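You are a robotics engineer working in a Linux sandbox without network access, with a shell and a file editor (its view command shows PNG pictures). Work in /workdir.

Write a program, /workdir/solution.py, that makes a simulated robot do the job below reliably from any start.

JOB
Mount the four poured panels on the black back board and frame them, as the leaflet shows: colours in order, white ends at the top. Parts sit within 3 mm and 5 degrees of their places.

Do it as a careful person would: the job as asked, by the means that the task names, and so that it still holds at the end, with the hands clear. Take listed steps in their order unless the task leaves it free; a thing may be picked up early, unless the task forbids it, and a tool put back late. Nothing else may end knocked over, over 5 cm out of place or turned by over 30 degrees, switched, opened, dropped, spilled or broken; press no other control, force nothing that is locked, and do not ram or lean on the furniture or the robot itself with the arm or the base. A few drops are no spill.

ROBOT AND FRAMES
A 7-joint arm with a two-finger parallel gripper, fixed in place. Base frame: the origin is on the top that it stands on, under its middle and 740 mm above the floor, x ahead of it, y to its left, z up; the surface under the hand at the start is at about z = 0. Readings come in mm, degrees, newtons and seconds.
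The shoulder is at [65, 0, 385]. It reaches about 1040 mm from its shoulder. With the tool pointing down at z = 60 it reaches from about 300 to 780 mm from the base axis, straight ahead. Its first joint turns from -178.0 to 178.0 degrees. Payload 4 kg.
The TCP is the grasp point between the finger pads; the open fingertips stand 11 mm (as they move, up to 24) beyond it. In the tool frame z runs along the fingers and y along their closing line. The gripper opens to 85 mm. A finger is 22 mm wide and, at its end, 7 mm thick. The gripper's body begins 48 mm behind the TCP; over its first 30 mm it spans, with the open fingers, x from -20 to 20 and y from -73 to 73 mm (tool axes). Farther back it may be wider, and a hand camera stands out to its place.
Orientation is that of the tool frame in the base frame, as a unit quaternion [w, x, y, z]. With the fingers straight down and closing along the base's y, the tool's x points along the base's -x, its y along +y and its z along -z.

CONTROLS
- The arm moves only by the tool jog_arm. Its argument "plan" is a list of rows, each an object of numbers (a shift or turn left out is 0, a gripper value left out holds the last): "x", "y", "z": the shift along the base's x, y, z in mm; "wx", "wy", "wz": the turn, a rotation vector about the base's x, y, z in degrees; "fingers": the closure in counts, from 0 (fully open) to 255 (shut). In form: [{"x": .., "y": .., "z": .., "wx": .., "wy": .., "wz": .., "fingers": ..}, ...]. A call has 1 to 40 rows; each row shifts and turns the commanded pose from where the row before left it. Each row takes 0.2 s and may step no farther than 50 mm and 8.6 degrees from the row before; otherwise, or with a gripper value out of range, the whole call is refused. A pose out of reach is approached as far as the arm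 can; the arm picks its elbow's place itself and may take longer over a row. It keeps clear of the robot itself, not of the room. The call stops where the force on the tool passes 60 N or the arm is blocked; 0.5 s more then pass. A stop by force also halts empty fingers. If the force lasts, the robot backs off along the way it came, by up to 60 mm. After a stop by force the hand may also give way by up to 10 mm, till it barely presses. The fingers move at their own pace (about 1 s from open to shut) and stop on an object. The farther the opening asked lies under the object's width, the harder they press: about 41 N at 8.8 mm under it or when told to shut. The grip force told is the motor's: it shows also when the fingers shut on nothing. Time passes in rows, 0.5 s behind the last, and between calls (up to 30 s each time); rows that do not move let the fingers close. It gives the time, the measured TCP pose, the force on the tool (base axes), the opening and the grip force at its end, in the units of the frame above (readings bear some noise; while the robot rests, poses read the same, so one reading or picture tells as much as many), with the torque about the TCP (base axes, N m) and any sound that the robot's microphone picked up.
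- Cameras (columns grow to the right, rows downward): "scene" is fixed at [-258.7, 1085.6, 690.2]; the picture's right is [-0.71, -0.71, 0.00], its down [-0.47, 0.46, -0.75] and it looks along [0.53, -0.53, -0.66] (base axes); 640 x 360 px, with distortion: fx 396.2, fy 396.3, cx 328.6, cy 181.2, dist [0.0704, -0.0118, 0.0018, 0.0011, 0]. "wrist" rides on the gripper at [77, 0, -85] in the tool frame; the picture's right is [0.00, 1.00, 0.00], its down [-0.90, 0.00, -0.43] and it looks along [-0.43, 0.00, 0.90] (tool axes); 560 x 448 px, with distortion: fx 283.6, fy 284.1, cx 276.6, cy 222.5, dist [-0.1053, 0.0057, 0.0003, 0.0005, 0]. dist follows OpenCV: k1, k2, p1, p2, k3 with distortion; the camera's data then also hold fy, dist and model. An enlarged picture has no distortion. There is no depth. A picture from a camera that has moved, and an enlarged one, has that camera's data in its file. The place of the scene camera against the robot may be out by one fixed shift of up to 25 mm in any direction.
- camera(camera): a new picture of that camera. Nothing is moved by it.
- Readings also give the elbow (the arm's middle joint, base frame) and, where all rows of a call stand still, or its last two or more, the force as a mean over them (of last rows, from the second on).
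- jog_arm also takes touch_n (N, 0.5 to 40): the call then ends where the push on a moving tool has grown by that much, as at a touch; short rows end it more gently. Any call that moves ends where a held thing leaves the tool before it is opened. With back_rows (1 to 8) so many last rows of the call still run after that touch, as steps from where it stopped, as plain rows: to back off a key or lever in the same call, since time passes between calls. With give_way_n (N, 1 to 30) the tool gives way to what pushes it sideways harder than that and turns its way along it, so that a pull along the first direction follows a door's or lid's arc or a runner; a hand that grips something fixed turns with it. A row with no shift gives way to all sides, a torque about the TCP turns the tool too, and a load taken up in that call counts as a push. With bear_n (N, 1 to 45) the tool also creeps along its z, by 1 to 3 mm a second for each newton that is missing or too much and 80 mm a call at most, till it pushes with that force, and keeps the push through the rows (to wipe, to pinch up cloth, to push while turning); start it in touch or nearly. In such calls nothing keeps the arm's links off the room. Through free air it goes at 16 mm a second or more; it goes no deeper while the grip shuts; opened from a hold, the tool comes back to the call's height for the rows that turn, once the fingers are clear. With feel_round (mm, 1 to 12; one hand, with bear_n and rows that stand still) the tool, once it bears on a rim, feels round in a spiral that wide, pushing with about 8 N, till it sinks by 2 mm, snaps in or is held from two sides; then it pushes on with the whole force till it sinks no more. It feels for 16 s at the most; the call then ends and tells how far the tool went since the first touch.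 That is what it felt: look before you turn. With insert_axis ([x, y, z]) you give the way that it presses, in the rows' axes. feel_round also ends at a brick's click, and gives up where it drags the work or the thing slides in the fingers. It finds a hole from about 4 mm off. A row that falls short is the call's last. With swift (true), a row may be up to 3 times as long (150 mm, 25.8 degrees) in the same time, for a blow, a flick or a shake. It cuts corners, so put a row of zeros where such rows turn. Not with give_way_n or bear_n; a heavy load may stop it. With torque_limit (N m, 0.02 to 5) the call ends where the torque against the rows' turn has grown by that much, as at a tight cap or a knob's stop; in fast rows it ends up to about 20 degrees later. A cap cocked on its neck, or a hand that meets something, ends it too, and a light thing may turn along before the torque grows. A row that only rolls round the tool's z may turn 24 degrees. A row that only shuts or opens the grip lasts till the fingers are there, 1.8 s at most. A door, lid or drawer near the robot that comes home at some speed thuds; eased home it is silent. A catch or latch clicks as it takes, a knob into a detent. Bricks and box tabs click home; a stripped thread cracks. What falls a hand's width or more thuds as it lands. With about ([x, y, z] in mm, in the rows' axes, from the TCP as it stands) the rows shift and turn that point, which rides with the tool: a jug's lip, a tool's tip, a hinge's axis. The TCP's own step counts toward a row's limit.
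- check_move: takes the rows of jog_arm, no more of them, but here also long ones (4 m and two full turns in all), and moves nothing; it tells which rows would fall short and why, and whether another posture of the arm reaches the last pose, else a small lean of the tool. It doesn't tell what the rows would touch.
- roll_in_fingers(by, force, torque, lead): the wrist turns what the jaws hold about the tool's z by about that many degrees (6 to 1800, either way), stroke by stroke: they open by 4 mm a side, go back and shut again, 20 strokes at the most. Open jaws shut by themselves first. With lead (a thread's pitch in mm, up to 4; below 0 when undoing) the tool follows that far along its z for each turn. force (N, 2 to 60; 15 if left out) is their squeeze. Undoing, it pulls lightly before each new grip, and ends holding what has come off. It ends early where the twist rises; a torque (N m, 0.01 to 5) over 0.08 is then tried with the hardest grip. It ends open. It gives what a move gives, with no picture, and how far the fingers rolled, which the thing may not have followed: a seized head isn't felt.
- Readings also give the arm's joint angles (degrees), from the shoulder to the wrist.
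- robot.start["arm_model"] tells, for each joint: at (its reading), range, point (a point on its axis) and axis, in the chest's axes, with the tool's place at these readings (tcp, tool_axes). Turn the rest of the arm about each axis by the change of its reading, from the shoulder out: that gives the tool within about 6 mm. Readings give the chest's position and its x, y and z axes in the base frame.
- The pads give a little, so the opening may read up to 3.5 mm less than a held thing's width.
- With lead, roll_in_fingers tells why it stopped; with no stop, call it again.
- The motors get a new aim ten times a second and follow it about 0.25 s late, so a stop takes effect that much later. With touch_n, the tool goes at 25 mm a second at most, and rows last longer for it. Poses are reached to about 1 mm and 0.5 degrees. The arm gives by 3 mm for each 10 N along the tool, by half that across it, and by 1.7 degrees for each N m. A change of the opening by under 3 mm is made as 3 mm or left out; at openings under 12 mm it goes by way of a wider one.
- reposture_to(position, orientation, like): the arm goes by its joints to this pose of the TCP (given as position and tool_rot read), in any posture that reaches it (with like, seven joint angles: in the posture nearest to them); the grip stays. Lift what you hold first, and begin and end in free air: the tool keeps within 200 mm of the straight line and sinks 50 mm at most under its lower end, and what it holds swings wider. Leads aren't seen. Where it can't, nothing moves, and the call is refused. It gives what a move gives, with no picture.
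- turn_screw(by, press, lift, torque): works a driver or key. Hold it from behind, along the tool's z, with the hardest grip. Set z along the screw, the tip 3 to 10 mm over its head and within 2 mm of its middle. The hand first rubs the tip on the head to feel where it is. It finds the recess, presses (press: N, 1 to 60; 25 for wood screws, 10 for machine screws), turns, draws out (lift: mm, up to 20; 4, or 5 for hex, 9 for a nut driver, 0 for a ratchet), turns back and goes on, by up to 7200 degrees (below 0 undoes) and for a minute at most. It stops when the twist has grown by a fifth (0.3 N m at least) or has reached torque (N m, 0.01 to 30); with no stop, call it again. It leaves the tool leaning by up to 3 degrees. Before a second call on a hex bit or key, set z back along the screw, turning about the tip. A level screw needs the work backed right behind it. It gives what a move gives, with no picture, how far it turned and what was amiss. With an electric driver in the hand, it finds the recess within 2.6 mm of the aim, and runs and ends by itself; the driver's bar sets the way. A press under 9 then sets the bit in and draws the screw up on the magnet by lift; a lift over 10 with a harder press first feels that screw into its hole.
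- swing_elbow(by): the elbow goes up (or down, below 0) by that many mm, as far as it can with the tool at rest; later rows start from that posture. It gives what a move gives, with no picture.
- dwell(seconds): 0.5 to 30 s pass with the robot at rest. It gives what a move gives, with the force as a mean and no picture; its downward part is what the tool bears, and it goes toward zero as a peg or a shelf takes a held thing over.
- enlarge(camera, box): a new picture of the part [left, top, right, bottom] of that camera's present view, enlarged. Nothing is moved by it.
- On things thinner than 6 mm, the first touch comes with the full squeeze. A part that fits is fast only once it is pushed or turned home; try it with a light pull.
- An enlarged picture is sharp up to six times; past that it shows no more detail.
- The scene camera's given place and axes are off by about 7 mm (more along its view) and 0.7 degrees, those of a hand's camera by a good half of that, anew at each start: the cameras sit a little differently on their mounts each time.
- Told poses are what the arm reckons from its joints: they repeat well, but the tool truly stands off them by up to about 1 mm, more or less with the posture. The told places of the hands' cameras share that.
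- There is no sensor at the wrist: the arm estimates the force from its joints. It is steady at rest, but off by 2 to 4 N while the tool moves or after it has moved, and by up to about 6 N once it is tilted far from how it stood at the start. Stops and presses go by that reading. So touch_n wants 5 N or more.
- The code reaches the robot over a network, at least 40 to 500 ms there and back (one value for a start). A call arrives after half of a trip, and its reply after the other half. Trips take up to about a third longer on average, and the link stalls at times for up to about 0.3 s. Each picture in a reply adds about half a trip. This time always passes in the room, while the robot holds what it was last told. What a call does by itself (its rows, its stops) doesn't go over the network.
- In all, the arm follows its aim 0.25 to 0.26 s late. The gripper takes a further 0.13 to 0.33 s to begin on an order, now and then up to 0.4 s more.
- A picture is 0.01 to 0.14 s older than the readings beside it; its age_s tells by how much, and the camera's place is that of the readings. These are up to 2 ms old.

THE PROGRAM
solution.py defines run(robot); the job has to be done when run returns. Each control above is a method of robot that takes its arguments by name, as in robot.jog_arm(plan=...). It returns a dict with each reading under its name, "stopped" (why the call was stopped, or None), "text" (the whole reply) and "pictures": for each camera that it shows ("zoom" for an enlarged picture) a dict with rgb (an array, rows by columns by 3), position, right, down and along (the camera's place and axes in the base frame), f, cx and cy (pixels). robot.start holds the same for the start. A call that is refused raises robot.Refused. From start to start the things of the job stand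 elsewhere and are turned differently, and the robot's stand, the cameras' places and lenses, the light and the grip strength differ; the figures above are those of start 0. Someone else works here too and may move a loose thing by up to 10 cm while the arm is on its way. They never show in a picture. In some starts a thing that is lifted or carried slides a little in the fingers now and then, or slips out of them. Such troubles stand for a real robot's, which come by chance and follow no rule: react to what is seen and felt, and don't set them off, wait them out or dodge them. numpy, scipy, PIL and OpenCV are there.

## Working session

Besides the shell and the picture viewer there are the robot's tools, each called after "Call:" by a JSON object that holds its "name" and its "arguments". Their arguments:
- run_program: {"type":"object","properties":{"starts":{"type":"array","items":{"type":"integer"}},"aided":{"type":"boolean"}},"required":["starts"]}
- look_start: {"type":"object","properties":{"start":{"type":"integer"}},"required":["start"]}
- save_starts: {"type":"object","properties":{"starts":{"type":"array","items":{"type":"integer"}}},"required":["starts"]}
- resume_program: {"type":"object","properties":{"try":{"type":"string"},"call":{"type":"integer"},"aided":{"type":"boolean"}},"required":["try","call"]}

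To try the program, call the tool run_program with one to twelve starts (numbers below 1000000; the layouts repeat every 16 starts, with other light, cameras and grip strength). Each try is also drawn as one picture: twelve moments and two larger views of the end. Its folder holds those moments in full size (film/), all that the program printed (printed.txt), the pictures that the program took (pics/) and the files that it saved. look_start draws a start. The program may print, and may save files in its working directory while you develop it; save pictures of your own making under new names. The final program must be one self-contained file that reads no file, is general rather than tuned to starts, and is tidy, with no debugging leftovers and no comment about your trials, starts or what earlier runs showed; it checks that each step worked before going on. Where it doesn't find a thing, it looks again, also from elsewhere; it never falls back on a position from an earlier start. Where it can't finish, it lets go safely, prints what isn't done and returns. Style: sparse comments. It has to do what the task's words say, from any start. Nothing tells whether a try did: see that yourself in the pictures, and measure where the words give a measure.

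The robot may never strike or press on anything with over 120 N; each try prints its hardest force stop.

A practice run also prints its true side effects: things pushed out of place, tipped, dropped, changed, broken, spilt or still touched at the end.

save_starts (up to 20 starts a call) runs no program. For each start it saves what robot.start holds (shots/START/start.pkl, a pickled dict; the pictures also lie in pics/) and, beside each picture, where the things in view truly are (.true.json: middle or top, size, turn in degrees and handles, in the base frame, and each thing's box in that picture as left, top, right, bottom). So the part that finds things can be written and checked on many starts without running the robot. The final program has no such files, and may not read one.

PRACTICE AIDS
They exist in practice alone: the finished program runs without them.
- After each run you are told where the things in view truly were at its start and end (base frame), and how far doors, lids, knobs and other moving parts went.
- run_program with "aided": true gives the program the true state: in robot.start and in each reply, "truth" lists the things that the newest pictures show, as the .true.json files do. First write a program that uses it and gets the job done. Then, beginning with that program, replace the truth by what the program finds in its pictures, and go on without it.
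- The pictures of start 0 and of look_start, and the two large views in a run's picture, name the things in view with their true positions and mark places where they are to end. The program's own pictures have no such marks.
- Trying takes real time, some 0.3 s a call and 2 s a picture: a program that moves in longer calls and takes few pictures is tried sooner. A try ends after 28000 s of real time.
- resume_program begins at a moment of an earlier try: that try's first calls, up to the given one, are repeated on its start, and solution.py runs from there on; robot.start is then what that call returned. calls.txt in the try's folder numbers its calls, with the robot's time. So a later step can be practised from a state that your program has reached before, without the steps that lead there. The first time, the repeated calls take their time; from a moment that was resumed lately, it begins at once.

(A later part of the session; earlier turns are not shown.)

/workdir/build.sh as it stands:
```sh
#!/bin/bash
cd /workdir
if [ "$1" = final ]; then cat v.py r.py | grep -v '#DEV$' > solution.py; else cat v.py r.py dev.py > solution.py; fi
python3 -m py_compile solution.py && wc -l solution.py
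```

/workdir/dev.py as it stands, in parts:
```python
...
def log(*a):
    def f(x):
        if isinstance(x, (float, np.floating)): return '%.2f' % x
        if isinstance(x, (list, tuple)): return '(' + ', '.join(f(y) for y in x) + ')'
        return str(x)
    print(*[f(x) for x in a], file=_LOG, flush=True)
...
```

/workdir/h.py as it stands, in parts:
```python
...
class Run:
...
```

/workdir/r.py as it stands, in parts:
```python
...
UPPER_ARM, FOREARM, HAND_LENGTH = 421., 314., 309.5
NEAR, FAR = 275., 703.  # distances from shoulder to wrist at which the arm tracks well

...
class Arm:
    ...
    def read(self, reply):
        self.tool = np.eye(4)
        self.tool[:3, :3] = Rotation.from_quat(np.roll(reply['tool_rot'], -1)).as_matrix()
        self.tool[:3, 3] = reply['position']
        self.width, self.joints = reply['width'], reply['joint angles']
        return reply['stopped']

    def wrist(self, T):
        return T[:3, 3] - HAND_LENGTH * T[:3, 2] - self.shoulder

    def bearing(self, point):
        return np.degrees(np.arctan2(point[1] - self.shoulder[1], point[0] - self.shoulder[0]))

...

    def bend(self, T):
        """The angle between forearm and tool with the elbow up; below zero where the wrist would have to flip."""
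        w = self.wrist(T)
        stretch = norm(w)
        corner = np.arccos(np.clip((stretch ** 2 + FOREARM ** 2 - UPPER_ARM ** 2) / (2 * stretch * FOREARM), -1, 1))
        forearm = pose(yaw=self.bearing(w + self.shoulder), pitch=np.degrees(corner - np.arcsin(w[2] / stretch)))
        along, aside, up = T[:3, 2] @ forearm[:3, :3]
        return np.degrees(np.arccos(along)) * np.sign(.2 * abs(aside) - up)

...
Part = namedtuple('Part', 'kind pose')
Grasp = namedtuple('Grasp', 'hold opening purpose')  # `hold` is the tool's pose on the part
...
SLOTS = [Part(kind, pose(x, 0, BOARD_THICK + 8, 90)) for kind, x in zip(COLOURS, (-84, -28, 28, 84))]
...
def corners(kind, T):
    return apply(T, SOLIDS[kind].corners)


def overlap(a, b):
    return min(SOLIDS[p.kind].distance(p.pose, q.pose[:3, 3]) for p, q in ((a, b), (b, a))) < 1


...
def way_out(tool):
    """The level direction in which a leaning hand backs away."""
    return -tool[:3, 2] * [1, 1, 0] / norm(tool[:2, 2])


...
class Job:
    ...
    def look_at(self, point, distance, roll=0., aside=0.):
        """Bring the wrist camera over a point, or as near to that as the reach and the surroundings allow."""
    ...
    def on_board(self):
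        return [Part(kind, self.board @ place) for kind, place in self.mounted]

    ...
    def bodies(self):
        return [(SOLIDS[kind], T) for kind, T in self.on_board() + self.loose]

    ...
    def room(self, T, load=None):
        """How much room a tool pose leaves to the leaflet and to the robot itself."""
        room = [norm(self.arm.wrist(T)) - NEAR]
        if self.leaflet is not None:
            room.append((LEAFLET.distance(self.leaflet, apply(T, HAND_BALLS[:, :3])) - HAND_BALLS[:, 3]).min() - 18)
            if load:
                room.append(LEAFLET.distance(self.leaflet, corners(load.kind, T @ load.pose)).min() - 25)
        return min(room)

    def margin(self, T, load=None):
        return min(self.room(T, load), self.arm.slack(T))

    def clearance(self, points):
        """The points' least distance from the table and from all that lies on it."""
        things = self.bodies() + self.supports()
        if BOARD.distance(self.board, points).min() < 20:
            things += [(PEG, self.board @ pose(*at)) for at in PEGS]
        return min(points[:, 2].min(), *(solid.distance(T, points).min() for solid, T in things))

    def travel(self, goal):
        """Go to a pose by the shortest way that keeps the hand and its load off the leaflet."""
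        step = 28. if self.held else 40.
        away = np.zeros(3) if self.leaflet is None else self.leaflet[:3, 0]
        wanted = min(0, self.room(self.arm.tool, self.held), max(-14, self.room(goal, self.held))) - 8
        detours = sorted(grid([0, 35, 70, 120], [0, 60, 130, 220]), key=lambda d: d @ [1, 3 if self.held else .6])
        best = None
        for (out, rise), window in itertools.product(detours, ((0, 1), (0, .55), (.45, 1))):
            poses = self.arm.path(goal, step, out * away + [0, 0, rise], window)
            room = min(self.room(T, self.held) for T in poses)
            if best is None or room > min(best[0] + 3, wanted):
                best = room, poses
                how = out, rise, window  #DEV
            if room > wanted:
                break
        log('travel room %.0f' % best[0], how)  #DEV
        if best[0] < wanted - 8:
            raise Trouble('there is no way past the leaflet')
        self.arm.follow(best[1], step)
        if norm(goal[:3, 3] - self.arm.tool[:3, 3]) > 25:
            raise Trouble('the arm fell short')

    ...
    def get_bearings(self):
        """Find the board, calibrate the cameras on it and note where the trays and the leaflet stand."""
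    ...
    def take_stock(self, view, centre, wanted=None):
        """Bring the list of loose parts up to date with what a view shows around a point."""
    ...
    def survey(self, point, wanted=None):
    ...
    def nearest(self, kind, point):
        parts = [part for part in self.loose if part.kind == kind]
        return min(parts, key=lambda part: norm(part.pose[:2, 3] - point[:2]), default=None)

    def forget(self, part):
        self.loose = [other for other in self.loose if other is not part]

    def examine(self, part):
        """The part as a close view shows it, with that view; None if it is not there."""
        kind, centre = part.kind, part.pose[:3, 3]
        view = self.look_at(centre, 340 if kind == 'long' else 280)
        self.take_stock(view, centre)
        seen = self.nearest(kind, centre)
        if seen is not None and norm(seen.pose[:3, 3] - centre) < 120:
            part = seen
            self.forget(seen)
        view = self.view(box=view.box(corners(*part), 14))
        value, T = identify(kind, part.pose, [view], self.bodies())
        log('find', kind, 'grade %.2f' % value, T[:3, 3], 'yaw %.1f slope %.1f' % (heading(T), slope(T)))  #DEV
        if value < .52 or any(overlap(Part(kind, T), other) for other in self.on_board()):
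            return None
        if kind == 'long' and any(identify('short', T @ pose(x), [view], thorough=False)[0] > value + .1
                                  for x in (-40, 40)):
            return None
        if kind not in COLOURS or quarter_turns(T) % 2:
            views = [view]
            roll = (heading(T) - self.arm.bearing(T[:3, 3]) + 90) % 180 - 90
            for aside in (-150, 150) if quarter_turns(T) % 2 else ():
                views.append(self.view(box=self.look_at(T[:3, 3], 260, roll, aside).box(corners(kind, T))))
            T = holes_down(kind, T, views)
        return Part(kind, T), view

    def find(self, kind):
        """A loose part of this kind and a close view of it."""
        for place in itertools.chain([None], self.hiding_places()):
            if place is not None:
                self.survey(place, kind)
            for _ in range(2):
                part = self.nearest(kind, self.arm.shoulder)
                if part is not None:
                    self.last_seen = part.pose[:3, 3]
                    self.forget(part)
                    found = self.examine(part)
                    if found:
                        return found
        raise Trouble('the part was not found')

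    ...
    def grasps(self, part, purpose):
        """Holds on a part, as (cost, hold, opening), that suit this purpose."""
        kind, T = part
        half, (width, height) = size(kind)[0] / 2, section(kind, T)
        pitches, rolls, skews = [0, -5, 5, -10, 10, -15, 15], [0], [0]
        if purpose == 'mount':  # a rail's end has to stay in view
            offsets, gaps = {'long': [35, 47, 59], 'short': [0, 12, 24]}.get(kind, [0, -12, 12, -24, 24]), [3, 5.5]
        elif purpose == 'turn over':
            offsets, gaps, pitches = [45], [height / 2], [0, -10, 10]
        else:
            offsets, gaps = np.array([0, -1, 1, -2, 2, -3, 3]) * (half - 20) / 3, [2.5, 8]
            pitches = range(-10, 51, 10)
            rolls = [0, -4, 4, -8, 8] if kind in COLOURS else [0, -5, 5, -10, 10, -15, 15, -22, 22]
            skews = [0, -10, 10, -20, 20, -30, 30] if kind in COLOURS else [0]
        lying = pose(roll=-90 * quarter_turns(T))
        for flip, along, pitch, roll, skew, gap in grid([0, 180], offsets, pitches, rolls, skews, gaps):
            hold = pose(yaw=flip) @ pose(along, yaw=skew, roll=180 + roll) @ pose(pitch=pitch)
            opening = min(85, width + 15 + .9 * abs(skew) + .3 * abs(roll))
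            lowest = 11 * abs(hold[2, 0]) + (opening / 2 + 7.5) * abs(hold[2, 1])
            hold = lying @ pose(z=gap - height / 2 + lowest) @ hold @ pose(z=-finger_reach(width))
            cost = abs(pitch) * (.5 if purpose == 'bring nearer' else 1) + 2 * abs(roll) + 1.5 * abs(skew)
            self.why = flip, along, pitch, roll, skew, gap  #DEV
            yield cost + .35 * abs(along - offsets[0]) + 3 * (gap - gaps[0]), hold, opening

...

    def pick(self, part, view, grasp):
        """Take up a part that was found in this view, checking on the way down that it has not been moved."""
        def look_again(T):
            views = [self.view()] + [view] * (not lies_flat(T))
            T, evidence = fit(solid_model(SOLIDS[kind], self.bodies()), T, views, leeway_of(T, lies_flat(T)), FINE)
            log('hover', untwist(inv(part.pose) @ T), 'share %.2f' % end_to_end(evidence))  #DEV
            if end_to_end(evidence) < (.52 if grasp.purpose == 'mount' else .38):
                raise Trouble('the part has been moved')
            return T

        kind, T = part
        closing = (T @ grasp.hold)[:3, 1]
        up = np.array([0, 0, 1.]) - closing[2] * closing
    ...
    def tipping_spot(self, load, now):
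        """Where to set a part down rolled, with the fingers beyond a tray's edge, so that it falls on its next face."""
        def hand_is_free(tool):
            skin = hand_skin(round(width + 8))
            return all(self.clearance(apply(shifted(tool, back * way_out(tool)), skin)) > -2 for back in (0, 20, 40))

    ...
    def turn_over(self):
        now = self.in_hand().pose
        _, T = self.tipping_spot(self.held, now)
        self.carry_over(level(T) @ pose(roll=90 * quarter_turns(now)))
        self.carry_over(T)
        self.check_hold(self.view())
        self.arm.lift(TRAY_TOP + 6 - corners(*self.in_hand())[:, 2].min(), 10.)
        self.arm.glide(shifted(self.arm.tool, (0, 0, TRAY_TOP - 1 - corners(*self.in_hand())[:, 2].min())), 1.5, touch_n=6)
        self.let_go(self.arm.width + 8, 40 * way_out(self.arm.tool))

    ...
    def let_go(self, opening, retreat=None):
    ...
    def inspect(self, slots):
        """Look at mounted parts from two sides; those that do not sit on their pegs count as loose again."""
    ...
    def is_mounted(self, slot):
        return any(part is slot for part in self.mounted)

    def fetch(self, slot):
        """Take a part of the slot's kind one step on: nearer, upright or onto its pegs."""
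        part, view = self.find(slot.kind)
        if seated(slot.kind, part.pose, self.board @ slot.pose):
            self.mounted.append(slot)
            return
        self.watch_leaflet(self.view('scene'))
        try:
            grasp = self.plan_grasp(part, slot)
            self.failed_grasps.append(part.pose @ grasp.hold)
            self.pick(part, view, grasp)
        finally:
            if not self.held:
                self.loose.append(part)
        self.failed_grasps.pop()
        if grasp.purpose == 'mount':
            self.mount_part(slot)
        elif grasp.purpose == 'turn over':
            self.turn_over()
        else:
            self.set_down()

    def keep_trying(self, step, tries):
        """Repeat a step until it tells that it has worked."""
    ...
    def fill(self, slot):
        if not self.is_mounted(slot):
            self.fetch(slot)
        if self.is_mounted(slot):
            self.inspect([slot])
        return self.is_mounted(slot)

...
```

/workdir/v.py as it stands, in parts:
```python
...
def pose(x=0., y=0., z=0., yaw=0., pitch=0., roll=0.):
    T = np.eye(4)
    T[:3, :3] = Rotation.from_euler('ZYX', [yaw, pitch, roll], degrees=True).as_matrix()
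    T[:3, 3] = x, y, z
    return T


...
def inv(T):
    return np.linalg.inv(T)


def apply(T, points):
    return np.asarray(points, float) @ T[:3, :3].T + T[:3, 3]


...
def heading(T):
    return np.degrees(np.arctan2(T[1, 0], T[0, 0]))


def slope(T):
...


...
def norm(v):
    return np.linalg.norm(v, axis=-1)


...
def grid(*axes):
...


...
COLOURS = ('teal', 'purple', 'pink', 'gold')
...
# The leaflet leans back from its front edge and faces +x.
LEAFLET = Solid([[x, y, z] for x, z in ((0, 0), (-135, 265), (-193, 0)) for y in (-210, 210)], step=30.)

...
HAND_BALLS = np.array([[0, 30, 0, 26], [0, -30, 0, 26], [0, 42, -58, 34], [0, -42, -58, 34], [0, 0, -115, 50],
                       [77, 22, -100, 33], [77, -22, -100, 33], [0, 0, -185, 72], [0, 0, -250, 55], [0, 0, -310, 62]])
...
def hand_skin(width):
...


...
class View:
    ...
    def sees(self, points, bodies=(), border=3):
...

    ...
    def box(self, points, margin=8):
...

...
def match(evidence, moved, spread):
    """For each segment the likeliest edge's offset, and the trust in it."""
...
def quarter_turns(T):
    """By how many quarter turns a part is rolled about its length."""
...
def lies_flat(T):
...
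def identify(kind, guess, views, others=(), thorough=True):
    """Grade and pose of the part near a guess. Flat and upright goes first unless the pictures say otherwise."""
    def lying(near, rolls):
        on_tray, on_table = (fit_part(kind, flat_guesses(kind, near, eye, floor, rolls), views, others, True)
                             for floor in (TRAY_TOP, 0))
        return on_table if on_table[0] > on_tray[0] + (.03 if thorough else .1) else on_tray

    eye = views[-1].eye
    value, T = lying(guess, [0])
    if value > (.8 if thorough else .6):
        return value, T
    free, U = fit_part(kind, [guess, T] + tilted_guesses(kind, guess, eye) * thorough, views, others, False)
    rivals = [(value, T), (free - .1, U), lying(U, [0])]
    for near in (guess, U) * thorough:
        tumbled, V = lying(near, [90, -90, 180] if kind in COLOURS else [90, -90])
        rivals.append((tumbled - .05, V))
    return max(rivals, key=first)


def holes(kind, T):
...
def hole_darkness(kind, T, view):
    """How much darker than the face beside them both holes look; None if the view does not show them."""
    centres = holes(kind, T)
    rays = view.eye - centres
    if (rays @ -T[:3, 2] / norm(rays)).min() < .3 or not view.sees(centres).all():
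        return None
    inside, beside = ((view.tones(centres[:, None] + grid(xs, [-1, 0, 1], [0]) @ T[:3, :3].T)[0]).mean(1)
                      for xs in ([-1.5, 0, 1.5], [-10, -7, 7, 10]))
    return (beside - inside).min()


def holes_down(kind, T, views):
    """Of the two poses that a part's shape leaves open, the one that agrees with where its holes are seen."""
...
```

```bash
cd /workdir && cp r.py r_v3a.py && cp v.py v_v3a.py && python3 - <<'E'
import re
v=open('v.py').read(); r=open('r.py').read()
def sub(s,a,b):
    assert s.count(a)==1,(s.count(a),a); return s.replace(a,b)
v=sub(v,"    eye = views[-1].eye\n","    eye = views[0].eye\n")
v=sub(v,'''    """How much darker than the face beside them both holes look; None if the view does not show them."""
    centres = holes(kind, T)
    rays = view.eye - centres
    if (rays @ -T[:3, 2] / norm(rays)).min() < .3 or not view.sees(centres).all():
        return None
''','''    """How much darker than the face beside them the holes look; None if the view does not show them."""
    centres = holes(kind, T)
    rays = view.eye - centres
    centres = centres[(rays @ -T[:3, 2] / norm(rays) > .25) & view.sees(centres)]
    if not len(centres):
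        return None
''')
v=sub(v,"((0, 0), (-135, 265), (-193, 0))","((0, 0), (-134, 265), (-136, 265), (-193, 0))")
r=sub(r,'''        """The part as a close view shows it, with that view; None if it is not there."""
        kind, centre = part.kind, part.pose[:3, 3]
        view = self.look_at(centre, 340 if kind == 'long' else 280)
        self.take_stock(view, centre)
        seen = self.nearest(kind, centre)
        if seen is not None and norm(seen.pose[:3, 3] - centre) < 120:
            part = seen
            self.forget(seen)
        view = self.view(box=view.box(corners(*part), 14))
        value, T = identify(kind, part.pose, [view], self.bodies())
        log('find', kind, 'grade %.2f' % value, T[:3, 3], 'yaw %.1f slope %.1f' % (heading(T), slope(T)))  #DEV
        if value < .52 or any(overlap(Part(kind, T), other) for other in self.on_board()):
            return None
        if kind == 'long' and any(identify('short', T @ pose(x), [view], thorough=False)[0] > value + .1
                                  for x in (-40, 40)):
            return None
        if kind not in COLOURS or quarter_turns(T) % 2:
            views = [view]
            roll = (heading(T) - self.arm.bearing(T[:3, 3]) + 90) % 180 - 90
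            for aside in (-150, 150) if quarter_turns(T) % 2 else ():
                views.append(self.view(box=self.look_at(T[:3, 3], 260, roll, aside).box(corners(kind, T))))
            T = holes_down(kind, T, views)
        return Part(kind, T), view
''','''        """The part as close views show it, with those views; None if it is not there."""
        kind = part.kind
        for distance in (340, 400) if kind == 'long' else (280, 340):
            centre = part.pose[:3, 3]
            view = self.look_at(centre, distance)
            self.take_stock(view, centre)
            seen = self.nearest(kind, centre)
            if seen is not None and norm(seen.pose[:3, 3] - centre) < 120:
                part = seen
                self.forget(seen)
            if view.sees(corners(*part)).all():
                break
        views = [self.view(box=view.box(corners(*part), 14))]
        value, T = identify(kind, part.pose, views, self.bodies())
        log('find', kind, 'grade %.2f' % value, T[:3, 3], 'yaw %.1f slope %.1f' % (heading(T), slope(T)))  #DEV
        if value > .3 and (value < .6 or slope(T) > 1):  # one view does not tell how a fallen part lies
            roll = (heading(T) - self.arm.bearing(T[:3, 3]) + 90) % 180 - 90
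            for aside in (-150, 150):
                views.append(self.view(box=self.look_at(T[:3, 3], 270, roll, aside).box(corners(kind, T), 14)))
            value, T = identify(kind, T, views, self.bodies())
            log('refind', kind, 'grade %.2f' % value, T[:3, 3], 'yaw %.1f slope %.1f' % (heading(T), slope(T)))  #DEV
        if value < .5 or any(overlap(Part(kind, T), other) for other in self.on_board()):
            return None
        if kind == 'long' and any(identify('short', T @ pose(x), views, thorough=False)[0] > value + .1
                                  for x in (-40, 40)):
            return None
        if kind not in COLOURS or quarter_turns(T) % 2:
            T = holes_down(kind, T, views)
        return Part(kind, T), views
''')
r=sub(r,'"""A loose part of this kind and a close view of it."""','"""A loose part of this kind and close views of it."""')
r=sub(r,'''    def pick(self, part, view, grasp):
        """Take up a part that was found in this view, checking on the way down that it has not been moved."""
        def look_again(T):
            views = [self.view()] + [view] * (not lies_flat(T))
''','''    def pick(self, part, earlier, grasp):
        """Take up a part that was found in earlier views, checking on the way down that it has not been moved."""
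        def look_again(T):
            views = [self.view()] + earlier * (not lies_flat(T))
''')
r=sub(r,"part, view = self.find(slot.kind)","part, views = self.find(slot.kind)")
r=sub(r,"self.pick(part, view, grasp)","self.pick(part, views, grasp)")
r=sub(r,"offsets, gaps, pitches = [45], [height / 2], [0, -10, 10]","offsets, gaps, pitches = [45], [.4 * height], [0, -10, 10]")
r=sub(r,"skin = hand_skin(round(width + 8))","skin = hand_skin(round(width + 4))")
r=sub(r,"        self.let_go(self.arm.width + 8, 40 * way_out(self.arm.tool))","        self.let_go(self.arm.width + 4, 40 * way_out(self.arm.tool))  # the upper fingertip draws it over")
r=sub(r,'''    def bend(self, T):
        """The angle between forearm and tool with the elbow up; below zero where the wrist would have to flip."""
        w = self.wrist(T)
        stretch = norm(w)
        corner = np.arccos(np.clip((stretch ** 2 + FOREARM ** 2 - UPPER_ARM ** 2) / (2 * stretch * FOREARM), -1, 1))
        forearm = pose(yaw=self.bearing(w + self.shoulder), pitch=np.degrees(corner - np.arcsin(w[2] / stretch)))
        along, aside, up = T[:3, 2] @ forearm[:3, :3]
''','''    def forearm(self, T):
        """A pose at the wrist with its x along the forearm, for the elbow up."""
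        w = self.wrist(T)
        stretch, at = norm(w), w + self.shoulder
        corner = np.arccos(np.clip((stretch ** 2 + FOREARM ** 2 - UPPER_ARM ** 2) / (2 * stretch * FOREARM), -1, 1))
        return pose(*at, self.bearing(at), np.degrees(corner - np.arcsin(w[2] / stretch)))

    def bend(self, T):
        """The angle between forearm and tool; below zero where the wrist would have to flip."""
        along, aside, up = T[:3, 2] @ self.forearm(T)[:3, :3]
''')
r=sub(r,'''            room.append((LEAFLET.distance(self.leaflet, apply(T, HAND_BALLS[:, :3])) - HAND_BALLS[:, 3]).min() - 18)
''','''            for U, balls in ((T, HAND_BALLS), (self.arm.forearm(T), FOREARM_BALLS)):
                room.append((LEAFLET.distance(self.leaflet, apply(U, balls[:, :3])) - balls[:, 3]).min() - 18)
''')
r=sub(r,"NEAR, FAR = 275., 703.","FOREARM_BALLS = grid(np.linspace(-FOREARM, -70, 4), [0], [0], [55])\nNEAR, FAR = 275., 703.")
r=sub(r,"grid([0, 35, 70, 120], [0, 60, 130, 220])","grid([0, 35, 70, 120, 190], [0, 60, 130, 220])")
r=sub(r,"((0, 1), (0, .55), (.45, 1))","((0, 1), (0, .55), (.45, 1), (.3, .7))")
open('v.py','w').write(v); open('r.py','w').write(r)
E
./build.sh && cat > t.py <<'E'
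from h import *
import time
def tri(run,idx,kind,guess):
    r=Run(run); views=[r.view(i) for i in idx]
    t=time.time(); v1,T1=identify(kind,guess,views[:1]); v,T=identify(kind,T1,views)
    print(run,idx,'single %.2f'%v1,T1[:3,3],'%.1f'%slope(T1),'multi %.2f'%v,T[:3,3],'yaw %.1f slope %.1f'%(heading(T),slope(T)),'%.1fs'%(time.time()-t)); holes_down(kind,T,views)
for run in ('015_start15','015_start12','015_start2','015_start7'):
    L=open(f'runs/{run}/log.txt').read().split('\n')
    for i,l in enumerate(L):
        m=re.match(r'find (\w+) grade (\S+) \[(.*?)\] yaw (\S+) slope (\S+)',l)
        if m and float(m[5])>45:
            idx=[int(re.search(r'#(\d+)',x)[1]) for x in L[i-1:i+9] if 'enlarge' in x]
            if len(idx)==3:
                p=[float(x) for x in m[3].split()]
                tri(run,idx,m[1],pose(*p,float(m[4])))
E
python3 t.py
```

```text
1593 solution.py
015_start15 [117, 120, 123] single 0.72 [394.83 145.93  -5.17] 101.3 multi 0.62 [394.35 147.39  12.49] yaw -176.0 slope 65.9 2.8s
holes ()
holes (-0.01)
015_start15 [127, 130, 133] single 0.65 [395.91 147.64  10.46] 113.7 multi 0.62 [394.63 147.54  12.39] yaw 4.0 slope 113.8 3.0s
holes (0.00, -0.02)
holes ()
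015_start15 [159, 162, 165] single 0.67 [372.58 556.24   2.25] 97.4 multi 0.61 [374.91 559.35  17.9 ] yaw 157.0 slope 89.8 3.0s
holes ()
holes (-0.02)
015_start15 [188, 191, 194] single 0.71 [531.12  52.66  11.15] 91.0 multi 0.59 [534.87  52.89  17.89] yaw -178.5 slope 89.7 2.9s
holes (0.41)
holes (0.00)
015_start15 [206, 209, 212] single 0.71 [532.29  52.99   6.94] 89.8 multi 0.58 [535.19  52.95  17.31] yaw 1.5 slope 90.3 2.6s
holes (-0.00)
holes (0.44)
015_start15 [223, 226, 229] single 0.71 [532.15  52.85   6.91] 89.6 multi 0.54 [534.99  52.99  17.58] yaw 1.5 slope 90.3 2.6s
holes (-0.00)
holes (0.47)
015_start15 [252, 255, 258] single 0.71 [530.48 -84.91   8.05] 89.9 multi 0.62 [533.36 -85.17  17.31] yaw -178.3 slope 89.7 2.6s
holes (0.45)
holes ()
015_start15 [281, 284, 287] single 0.70 [ 530.58 -107.31    8.29] 90.4 multi 0.63 [ 533.6  -107.25   17.56] yaw -179.8 slope 89.9 2.6s
holes (0.46)
holes ()
015_start15 [305, 308, 311] single 0.72 [ 534.09 -106.41    8.39] 89.5 multi 0.64 [ 536.86 -106.69   17.77] yaw -177.0 slope 89.8 2.7s
holes (0.45)
holes ()
015_start12 [147, 150, 153] single 0.70 [540.58  95.93  16.88] 90.0 multi 0.73 [540.67  96.01  18.07] yaw 3.6 slope 89.9 3.0s
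holes (-0.01)
holes (1.28)
015_start12 [181, 184, 187] single 0.75 [541.54 -21.38  17.02] 90.0 multi 0.73 [541.79 -21.47  17.51] yaw -175.9 slope 90.1 2.9s
holes ()
holes (0.37)
015_start12 [210, 213, 216] single 0.71 [424.27 -26.52  16.86] 90.0 multi 0.74 [424.37 -26.81  17.66] yaw -179.9 slope 90.2 3.0s
holes ()
holes (0.02)
015_start2 [106, 109, 112] single 0.70 [783.92  45.31  17.09] 90.0 multi 0.75 [783.79  45.28  18.24] yaw -132.9 slope 90.1 3.4s
holes (0.85)
holes (-0.00)
015_start7 [125, 128, 131] single 0.67 [ -4.   370.    16.81] 90.0 multi 0.69 [ -4.15 369.89  17.77] yaw 106.0 slope 90.0 3.1s
holes (0.25)
holes (-0.04)
```

```bash
cd /workdir && cat > dev_tip.py <<'E'

# ---- dev test: tip two rails over, then do the job
def _work(self):
    self.keep_trying(lambda: self.get_bearings() or True, 2)
    for tray in sorted(self.trays, key=lambda T: self.arm.bearing(T[:3, 3])):
        self.keep_trying(lambda: self.survey(tray[:3, 3]) or True, 2)
    def tip(kind):
        part, view = self.find(kind)
        if quarter_turns(part.pose):
            self.loose.append(part); return True
        opts = []
        for cost, hold, opening in self.grasps(part, 'turn over'):
            tool = part.pose @ hold
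            if self.margin(tool) > 0 and self.clearance(apply(tool, hand_skin(round(opening)))) > 1.5:
                with suppress(Trouble):
                    opts.append((cost + self.tipping_spot(Part(kind, inv(hold)), part.pose)[0] + abs(self.arm.roll(tool)) * .1, hold, opening))
        if not opts:
            self.loose.append(part); return True
        _, hold, opening = min(opts, key=first)
        self.pick(part, view, Grasp(hold, opening, 'turn over'))
        self.turn_over()
        return True
    for kind in ('long', 'short'):
        log('===== TIP', kind)
        with suppress(Trouble): self.keep_trying(lambda: tip(kind), 3)
    for _ in range(3):
        for slot in SLOTS:
            if not self.is_mounted(slot):
                log('=====', slot.kind)
                self.keep_trying(lambda: self.fill(slot), 12)
        self.keep_trying(lambda: self.inspect(SLOTS) or True, 3)
        if len(self.mounted) == len(SLOTS):
            return
Job.work = _work
E
cat v.py r.py dev.py dev_tip.py > solution.py && python3 -m py_compile solution.py
```

```text
(no output)
```

Call:
{"name": "run_program", "arguments": {"starts": [15,12,21,23,24,25]}}

```text
start 15: the program ran to its end; ended at 646 s after 488 calls; force stops 0; side effects: none; picture: runs/016_start15/film.png
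truly, at the start (base frame, mm): black back board middle [395.0, 277.0, 10.0], turned 179.0 degrees; long oak rail middle [400.0, -76.0, 20.0], turned 180.0 degrees; long oak rail middle [400.0, 32.0, 20.0], turned 180.0 degrees; short oak rail middle [400.0, -22.0, 20.0], turned 0.0 degrees; short oak rail middle [363.0, 111.0, 20.0], turned 19.0 degrees; teal poured panel middle [309.0, 602.0, 17.0], turned -84.0 degrees; purple poured panel middle [540.0, 529.0, 17.0], turned -4.0 degrees; pink poured panel middle [468.0, 652.0, 17.0], turned 83.0 degrees; gold poured panel middle [298.0, 478.0, 17.0], turned -91.0 degrees; panel board middle [394.0, 561.0, 5.0], turned 96.0 degrees; rail board middle [400.0, 5.0, 5.0], turned 90.0 degrees; picture leaflet middle [104.0, 379.0, 133.0], turned 90.0 degrees
truly, at the end (base frame, mm): black back board middle [396.0, 276.0, 10.0], turned 179.0 degrees; long oak rail middle [395.0, 189.0, 22.0], turned -1.0 degrees; long oak rail middle [397.0, 363.0, 22.0], turned 179.0 degrees; short oak rail middle [523.0, 274.0, 22.0], turned 89.0 degrees; short oak rail middle [268.0, 277.0, 22.0], turned -91.0 degrees; teal poured panel middle [479.0, 275.0, 19.0], turned 179.0 degrees; purple poured panel middle [423.0, 275.0, 19.0], turned 179.0 degrees; pink poured panel middle [368.0, 276.0, 19.0], turned 179.0 degrees; gold poured panel middle [312.0, 277.0, 19.0], turned 179.0 degrees; picture leaflet middle [104.0, 379.0, 133.0], turned 90.0 degrees; rail board middle [400.0, 5.0, 5.0], turned 90.0 degrees; panel board middle [394.0, 561.0, 5.0], turned 96.0 degrees
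truly, parts that move: gold bottle lid turns from 0 (shut) to 150 (open) degrees: 0 at the start, 0 to 0 on the way, 0 at the end; berry bottle lid turns from 0 (shut) to 150 (open) degrees: 0 at the start, 0 to 0 on the way, 0 at the end
All four panels are mounted and framed.

start 12: the program ran to its end; ended at 512 s after 387 calls; force stops 0; side effects: none; picture: runs/016_start12/film.png
truly, at the start (base frame, mm): black back board middle [370.0, 340.0, 10.0], turned 90.0 degrees; long oak rail middle [424.0, -22.0, 20.0], turned 5.0 degrees; long oak rail middle [404.0, 95.0, 20.0], turned -180.0 degrees; short oak rail middle [404.0, 41.0, 20.0], turned 0.0 degrees; short oak rail middle [445.0, 135.0, 20.0], turned 0.0 degrees; teal poured panel middle [302.0, 673.0, 17.0], turned -85.0 degrees; purple poured panel middle [538.0, 585.0, 17.0], turned 7.0 degrees; pink poured panel middle [489.0, 719.0, 17.0], turned 109.0 degrees; gold poured panel middle [326.0, 571.0, 17.0], turned -161.0 degrees; picture leaflet middle [93.0, 378.0, 133.0], turned 92.0 degrees; panel board middle [386.0, 630.0, 5.0], turned 95.0 degrees
truly, at the end (base frame, mm): black back board middle [370.0, 338.0, 10.0], turned 90.0 degrees; long oak rail middle [283.0, 338.0, 22.0], turned -90.0 degrees; long oak rail middle [457.0, 338.0, 22.0], turned 90.0 degrees; short oak rail middle [369.0, 211.0, 22.0], turned 0.0 degrees; short oak rail middle [370.0, 465.0, 22.0], turned -180.0 degrees; teal poured panel middle [370.0, 254.0, 19.0], turned 90.0 degrees; purple poured panel middle [370.0, 310.0, 19.0], turned 90.0 degrees; pink poured panel middle [370.0, 365.0, 19.0], turned 90.0 degrees; gold poured panel middle [370.0, 421.0, 19.0], turned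 90.0 degrees; picture leaflet middle [93.0, 378.0, 133.0], turned 92.0 degrees; panel board middle [386.0, 630.0, 5.0], turned 95.0 degrees; rail board middle [404.0, 68.0, 5.0], turned 90.0 degrees
truly, parts that move: gold bottle lid turns from 0 (shut) to 150 (open) degrees: 0 at the start, 0 to 0 on the way, 0 at the end; berry bottle lid turns from 0 (shut) to 150 (open) degrees: 0 at the start, 0 to 0 on the way, 0 at the end; violet bottle lid turns from 0 (shut) to 150 (open) degrees: 0 at the start, 0 to 0 on the way, 0 at the end
All four panels are mounted and framed.

start 21: the program ran to its end; ended at 601 s after 429 calls; force stops 0; side effects: none; picture: runs/016_start21/film.png
truly, at the start (base frame, mm): black back board middle [474.0, 213.0, 10.0], turned -2.0 degrees; long oak rail middle [500.0, -126.0, 20.0], turned -180.0 degrees; long oak rail middle [500.0, -18.0, 20.0], turned -180.0 degrees; short oak rail middle [500.0, -72.0, 20.0], turned 0.0 degrees; short oak rail middle [500.0, 58.0, 20.0], turned 9.0 degrees; teal poured panel middle [411.0, 567.0, 17.0], turned -85.0 degrees; purple poured panel middle [651.0, 464.0, 17.0], turned -161.0 degrees; pink poured panel middle [556.0, 596.0, 17.0], turned 70.0 degrees; gold poured panel middle [411.0, 405.0, 17.0], turned -32.0 degrees; picture leaflet middle [196.0, 311.0, 133.0], turned 93.0 degrees; panel board middle [495.0, 525.0, 5.0], turned 95.0 degrees
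truly, at the end (base frame, mm): black back board middle [474.0, 212.0, 10.0], turned -3.0 degrees; long oak rail middle [470.0, 125.0, 22.0], turned -3.0 degrees; long oak rail middle [478.0, 299.0, 22.0], turned 177.0 degrees; short oak rail middle [601.0, 206.0, 22.0], turned 88.0 degrees; short oak rail middle [347.0, 218.0, 22.0], turned -93.0 degrees; teal poured panel middle [557.0, 208.0, 19.0], turned 177.0 degrees; purple poured panel middle [502.0, 211.0, 19.0], turned 178.0 degrees; pink poured panel middle [446.0, 214.0, 19.0], turned 177.0 degrees; gold poured panel middle [390.0, 216.0, 19.0], turned 177.0 degrees; picture leaflet middle [196.0, 311.0, 133.0], turned 93.0 degrees; rail board middle [500.0, -45.0, 5.0], turned 90.0 degrees; panel board middle [495.0, 525.0, 5.0], turned 95.0 degrees
truly, parts that move: gold bottle lid turns from 0 (shut) to 150 (open) degrees: 0 at the start, 0 to 0 on the way, 0 at the end; berry bottle lid turns from 0 (shut) to 150 (open) degrees: 0 at the start, 0 to 0 on the way, 0 at the end
All four panels are mounted and framed.

start 23: the program ran to its end; ended at 535 s after 386 calls; force stops 0; side effects: none; picture: runs/016_start23/film.png
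truly, at the start (base frame, mm): black back board middle [310.0, 470.0, 10.0], turned 180.0 degrees; long oak rail middle [671.0, 493.0, 20.0], turned -91.0 degrees; long oak rail middle [563.0, 496.0, 20.0], turned -91.0 degrees; short oak rail middle [621.0, 532.0, 20.0], turned -102.0 degrees; short oak rail middle [509.0, 497.0, 20.0], turned -91.0 degrees; teal poured panel middle [-73.0, 408.0, 17.0], turned -3.0 degrees; purple poured panel middle [94.0, 570.0, 17.0], turned -117.0 degrees; pink poured panel middle [-89.0, 568.0, 17.0], turned -22.0 degrees; gold poured panel middle [75.0, 420.0, 17.0], turned 180.0 degrees; clean stir stick middle [-211.0, 246.0, 99.0], turned 80.0 degrees; clean stir stick middle [-243.0, 273.0, 99.0], turned -159.0 degrees; clean stir stick middle [-251.0, 231.0, 99.0], turned -42.0 degrees; panel board middle [25.0, 500.0, 5.0], turned 180.0 degrees; stick pot middle [-235.0, 250.0, 65.0], turned -90.0 degrees; medium pump middle [-252.0, 100.0, 237.0], slid to -0.0 (shut 0.0, open 18.0); pump collar middle [-235.0, 100.0, 199.0], turned -90.0 degrees
truly, at the end (base frame, mm): black back board middle [311.0, 470.0, 10.0], turned -180.0 degrees; long oak rail middle [311.0, 557.0, 22.0], turned -180.0 degrees; long oak rail middle [311.0, 383.0, 22.0], turned 0.0 degrees; short oak rail middle [438.0, 470.0, 22.0], turned 90.0 degrees; short oak rail middle [184.0, 470.0, 22.0], turned -90.0 degrees; teal poured panel middle [394.0, 470.0, 19.0], turned -180.0 degrees; purple poured panel middle [339.0, 470.0, 19.0], turned -180.0 degrees; pink poured panel middle [283.0, 470.0, 19.0], turned -180.0 degrees; gold poured panel middle [227.0, 469.0, 19.0], turned -180.0 degrees; picture leaflet middle [432.0, 207.0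, 133.0], turned 177.0 degrees; panel board middle [25.0, 500.0, 5.0], turned 180.0 degrees; rail board middle [590.0, 495.0, 5.0], turned 179.0 degrees
truly, parts that move: medium pump slides from 0 (shut) to 18 (open) mm: -0 at the start, -0 to -0 on the way, -0 at the end; gold bottle lid turns from 0 (shut) to 150 (open) degrees: 0 at the start, 0 to 0 on the way, 0 at the end; berry bottle lid turns from 0 (shut) to 150 (open) degrees: 0 at the start, 0 to 0 on the way, 0 at the end
All four panels are mounted and framed.

start 24: the program ran to its end; ended at 654 s after 439 calls; force stops 0; side effects: none; picture: runs/016_start24/film.png
truly, at the start (base frame, mm): black back board middle [311.0, 447.0, 10.0], turned -175.0 degrees; long oak rail middle [676.0, 500.0, 20.0], turned -90.0 degrees; long oak rail middle [568.0, 500.0, 20.0], turned -90.0 degrees; short oak rail middle [622.0, 500.0, 20.0], turned 90.0 degrees; short oak rail middle [496.0, 494.0, 20.0], turned -90.0 degrees; teal poured panel middle [-23.0, 419.0, 17.0], turned 2.0 degrees; purple poured panel middle [112.0, 636.0, 17.0], turned 66.0 degrees; pink poured panel middle [-44.0, 563.0, 17.0], turned 108.0 degrees; gold poured panel middle [47.0, 420.0, 17.0], turned 5.0 degrees; picture leaflet middle [402.0, 203.0, 133.0], turned 175.0 degrees; panel board middle [24.0, 501.0, 5.0], turned -178.0 degrees; rail board middle [595.0, 500.0, 5.0], turned 180.0 degrees
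truly, at the end (base frame, mm): black back board middle [310.0, 443.0, 10.0], turned -178.0 degrees; long oak rail middle [307.0, 530.0, 22.0], turned -178.0 degrees; long oak rail middle [314.0, 356.0, 22.0], turned 2.0 degrees; short oak rail middle [184.0, 438.0, 22.0], turned -87.0 degrees; short oak rail middle [437.0, 449.0, 22.0], turned 93.0 degrees; teal poured panel middle [394.0, 446.0, 19.0], turned -178.0 degrees; purple poured panel middle [338.0, 444.0, 19.0], turned -178.0 degrees; pink poured panel middle [283.0, 442.0, 19.0], turned -178.0 degrees; gold poured panel middle [227.0, 439.0, 19.0], turned -178.0 degrees; picture leaflet middle [402.0, 203.0, 133.0], turned 175.0 degrees; panel board middle [24.0, 501.0, 5.0], turned -178.0 degrees; rail board middle [593.0, 495.0, 5.0], turned -179.0 degrees
truly, parts that move: medium pump slides from 0 (shut) to 18 (open) mm: -0 at the start, -0 to -0 on the way, -0 at the end; gold bottle lid turns from 0 (shut) to 150 (open) degrees: 0 at the start, 0 to 0 on the way, 0 at the end; berry bottle lid turns from 0 (shut) to 150 (open) degrees: 0 at the start, 0 to 0 on the way, 0 at the end
All four panels are mounted and framed.

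start 25: the program ran to its end; ended at 765 s after 512 calls; force stops 0; side effects: none; picture: runs/016_start25/film.png
truly, at the start (base frame, mm): black back board middle [303.0, 451.0, 10.0], turned -177.0 degrees; long oak rail middle [674.0, 492.0, 20.0], turned -89.0 degrees; long oak rail middle [566.0, 490.0, 20.0], turned -89.0 degrees; short oak rail middle [620.0, 491.0, 20.0], turned 91.0 degrees; short oak rail middle [487.0, 458.0, 20.0], turned -100.0 degrees; teal poured panel middle [-2.0, 423.0, 17.0], turned 15.0 degrees; purple poured panel middle [129.0, 639.0, 17.0], turned 103.0 degrees; pink poured panel middle [-59.0, 618.0, 17.0], turned 89.0 degrees; gold poured panel middle [75.0, 420.0, 17.0], turned 180.0 degrees; panel board middle [25.0, 500.0, 5.0], turned 180.0 degrees; clean stir stick middle [-211.0, 246.0, 99.0], turned 81.0 degrees
truly, at the end (base frame, mm): black back board middle [307.0, 449.0, 10.0], turned -175.0 degrees; long oak rail middle [300.0, 536.0, 22.0], turned -175.0 degrees; long oak rail middle [314.0, 362.0, 22.0], turned 5.0 degrees; short oak rail middle [433.0, 460.0, 22.0], turned 95.0 degrees; short oak rail middle [180.0, 438.0, 22.0], turned -85.0 degrees; teal poured panel middle [390.0, 455.0, 19.0], turned -175.0 degrees; purple poured panel middle [335.0, 451.0, 19.0], turned -176.0 degrees; pink poured panel middle [279.0, 447.0, 19.0], turned -175.0 degrees; gold poured panel middle [223.0, 442.0, 19.0], turned -175.0 degrees; picture leaflet middle [393.0, 144.0, 133.0], turned 170.0 degrees; panel board middle [25.0, 500.0, 5.0], turned 180.0 degrees; rail board middle [591.0, 487.0, 5.0], turned -178.0 degrees
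truly, parts that move: gold bottle lid turns from 0 (shut) to 150 (open) degrees: 0 at the start, 0 to 0 on the way, 0 at the end; berry bottle lid turns from 0 (shut) to 150 (open) degrees: 0 at the start, 0 to 0 on the way, 0 at the end; violet bottle lid turns from 0 (shut) to 150 (open) degrees: 0 at the start, 0 to 0 on the way, 0 at the end; teal bottle lid turns from 0 (shut) to 150 (open) degrees: 0 at the start, 0 to 0 on the way, 0 at the end
All four panels are mounted and framed.
```

```bash
cd /workdir; for d in runs/016_*; do echo "== $d"; awk '/^=====/{k=$2" "$3} /^TROUBLE|^grasp (turn|bring)|Error|^refind|^push.*height ([4-9]|1[0-9])\./{print "   " k ": " substr($0,1,110)}' $d/log.txt | cut -c1-120; grep '^leaflet' $d/log.txt | sed -n '1p;2p;$p'; done
```

```text
== runs/016_start12
   pink : grasp bring nearer (180.00, 0.00, 40.00, 0.00, 0.00, 2.50) opening 56.50 cost 23 slack 6 roll -51 margin 6
   gold : TROUBLE stopped in row 11: the held thing left the tool; the commanded pose is now the measured one
   long : refind long grade 0.77 [539.76  97.13  17.93] yaw 2.0 slope 89.8
   long : grasp turn over (180.00, 45.00, 0.00, 0.00, 0.00, 6.32) opening 37.00 cost 14 slack 168 roll -9 margin 168
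   long : TROUBLE there is no free spot for the part
   long : refind long grade 0.75 [423.64  89.21  18.14] yaw -179.5 slope 90.2
   long : grasp turn over (180.00, 45.00, 0.00, 0.00, 0.00, 6.32) opening 37.00 cost 15 slack 145 roll -12 margin 145
leaflet 0.31 stayed 0.00 best 0.00 [199.21 402.4 ] -0.00
leaflet 0.31 stayed 0.00 best 0.00 [183.18 387.68] -0.00
leaflet 0.31 stayed 0.31 best 0.32 [183.8  388.13] 0.00
== runs/016_start15
   pink : grasp bring nearer (180.00, 0.00, 30.00, 4.00, 0.00, 2.50) opening 57.70 cost 28 slack 3 roll -78 margin 3
   long : refind long grade 0.79 [535.02  28.91  17.77] yaw -177.8 slope 90.3
   long : grasp turn over (180.00, 45.00, 0.00, 0.00, 0.00, 6.32) opening 37.00 cost 14 slack 181 roll -1 margin 181
   long : refind long grade 0.78 [540.39 470.81  21.09] yaw -174.5 slope 0.2
   short : refind short grade 0.47 [423.78 350.11  21.25] yaw 179.3 slope 7.3
   short : refind short grade 0.73 [534.13 106.35  17.84] yaw 0.6 slope 89.8
   short : grasp turn over (180.00, 45.00, 0.00, 0.00, 0.00, 6.32) opening 37.00 cost 12 slack 172 roll -11 margin 172
   short : TROUBLE there is no free spot for the part
   short : refind short grade 0.71 [459.95 105.36  18.01] yaw 180.0 slope 90.2
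   short : grasp turn over (180.00, 45.00, 0.00, 0.00, 0.00, 6.32) opening 37.00 cost 12 slack 183 roll -13 margin 183
   short : TROUBLE there is no free spot for the part
   short : refind short grade 0.75 [445.64 106.57  17.82] yaw 179.9 slope 90.2
   short : grasp turn over (180.00, 45.00, 0.00, 0.00, 0.00, 6.32) opening 37.00 cost 12 slack 170 roll -14 margin 170
   short : refind short grade 0.73 [539.24 470.81  20.6 ] yaw -174.3 slope 0.1
leaflet 0.27 stayed 0.00 best 0.00 [180.05 378.87] 0.00
leaflet 0.27 stayed 0.00 best 0.00 [182.08 377.36] 0.00
leaflet 0.19 stayed 0.19 best 0.27 [176.21 382.56] 3.00
== runs/016_start21
   purple : grasp bring nearer (180.00, 0.00, 10.00, -8.00, 0.00, 2.50) opening 58.90 cost 25 slack 13 roll 75 margin 13
   pink : grasp bring nearer (180.00, 0.00, 20.00, 8.00, 0.00, 2.50) opening 58.90 cost 34 slack 1 roll -79 margin 1
   long : refind long grade 0.58 [634.57 -22.23  18.54] yaw -176.8 slope 90.1
   long : grasp turn over (180.00, 45.00, 0.00, 0.00, 0.00, 6.32) opening 37.00 cost 14 slack 82 roll 5 margin 82
   long : TROUBLE stopped in row 25: the held thing left the tool; the commanded pose is now the measured one
   short : refind short grade 0.72 [634.    69.19  18.22] yaw 14.3 slope 89.8
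   short : grasp turn over (180.00, 45.00, 0.00, 0.00, 0.00, 6.32) opening 37.00 cost 11 slack 79 roll 7 margin 79
leaflet 0.27 stayed 0.00 best 0.00 [260.3  294.06] 1.00
leaflet 0.27 stayed 0.00 best 0.00 [275.87 318.48] 1.00
leaflet 0.26 stayed 0.26 best 0.27 [278.6  315.93] 3.00
== runs/016_start23
   TIP short: refind short grade 0.78 [510.   495.97  20.98] yaw 88.7 slope 0.1
   short : refind short grade 0.34 [339.83 392.84  20.93] yaw 0.0 slope 22.0
   short : refind short grade 0.67 [481.52 630.91  18.49] yaw 103.4 slope 89.9
   short : grasp bring nearer (180.00, 0.00, 20.00, 0.00, 0.00, 2.50) opening 37.00 cost 13 slack 15 roll 54 margin 15
   short : refind short grade 0.67 [529.79 474.51  18.78] yaw -76.2 slope 90.2
   short : grasp turn over (0.00, 45.00, 0.00, 0.00, 0.00, 6.32) opening 37.00 cost 14 slack 58 roll -118 margin 58
leaflet 0.31 stayed 0.00 best 0.00 [446.72 288.41] 88.00
leaflet 0.31 stayed 0.00 best 0.00 [452.97 289.15] 88.00
leaflet 0.31 stayed 0.31 best 0.32 [451.25 289.34] 88.00
== runs/016_start24
   gold : TROUBLE stopped in row 13: the held thing left the tool; the commanded pose is now the measured one
   long : refind long grade 0.72 [520.37 627.14  17.61] yaw -72.2 slope 90.0
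   long : grasp bring nearer (180.00, 0.00, 30.00, 0.00, 0.00, 2.50) opening 37.00 cost 18 slack 5 roll 65 margin 5
   long : refind long grade 0.65 [ 20.9  537.91  17.78] yaw -42.7 slope 90.0
   long : grasp turn over (180.00, 45.00, 0.00, 0.00, 0.00, 6.32) opening 37.00 cost 12 slack 129 roll 40 margin 129
   long : grasp bring nearer (0.00, 0.00, 40.00, 0.00, 0.00, 2.50) opening 30.80 cost 23 slack 15 roll 67 margin 15
   short : push 6 height 13.1
   short : push 9 height 10.8
   short : push 6 height 10.8
   short : push 9 height 10.8
   short : push 6 height 10.9
   short : push 9 height 10.8
   short : TROUBLE stopped in row 5: the held thing left the tool; the commanded pose is now the measured one
leaflet 0.26 stayed 0.00 best 0.00 [400.07 297.46] 85.00
leaflet 0.26 stayed 0.00 best 0.00 [407.56 291.63] 85.00
leaflet 0.31 stayed 0.31 best 0.31 [406.55 291.61] 85.00
== runs/016_start25
   TIP short: refind short grade 0.75 [486.47 451.91  21.27] yaw 81.3 slope 0.2
   long : refind long grade 0.58 [514.72 617.75  18.63] yaw -71.5 slope 90.1
   long : grasp bring nearer (180.00, 0.00, 30.00, 0.00, 0.00, 2.50) opening 37.00 cost 18 slack 14 roll 66 margin 14
   long : refind long grade 0.66 [ 24.93 538.77  17.76] yaw -45.1 slope 90.0
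   long : grasp turn over (180.00, 45.00, 0.00, 0.00, 0.00, 6.32) opening 37.00 cost 12 slack 127 roll 38 margin 127
   long : refind long grade 0.74 [129.18 637.71  21.03] yaw -121.0 slope 0.0
   long : push 6 height 4.9
   long : push 9 height 4.8
   long : grasp bring nearer (0.00, 0.00, 30.00, 0.00, 0.00, 2.50) opening 30.80 cost 21 slack 1 roll 65 margin 1
   long : refind long grade 0.70 [573.04 449.82  32.95] yaw 91.7 slope 7.6
   long : TROUBLE the part has been moved
   long : refind long grade 0.70 [573.13 449.82  33.09] yaw 91.7 slope 7.6
   long : TROUBLE the part has been moved
   long : refind long grade 0.71 [573.24 449.81  33.16] yaw 91.8 slope 7.4
   long : push 6 height 8.9
   long : push 9 height 9.0
   short : refind short grade 0.68 [504.75 346.36  18.75] yaw 46.5 slope 89.9
   short : grasp turn over (180.00, 45.00, 0.00, 0.00, 0.00, 6.32) opening 37.00 cost 21 slack 96 roll 8 margin 96
leaflet 0.24 stayed 0.00 best 0.00 [435.05 211.39] 82.00
leaflet 0.24 stayed 0.00 best 0.00 [436.26 213.49] 82.00
leaflet 0.24 stayed 0.23 best 0.24 [441.08 155.07] 70.00
```

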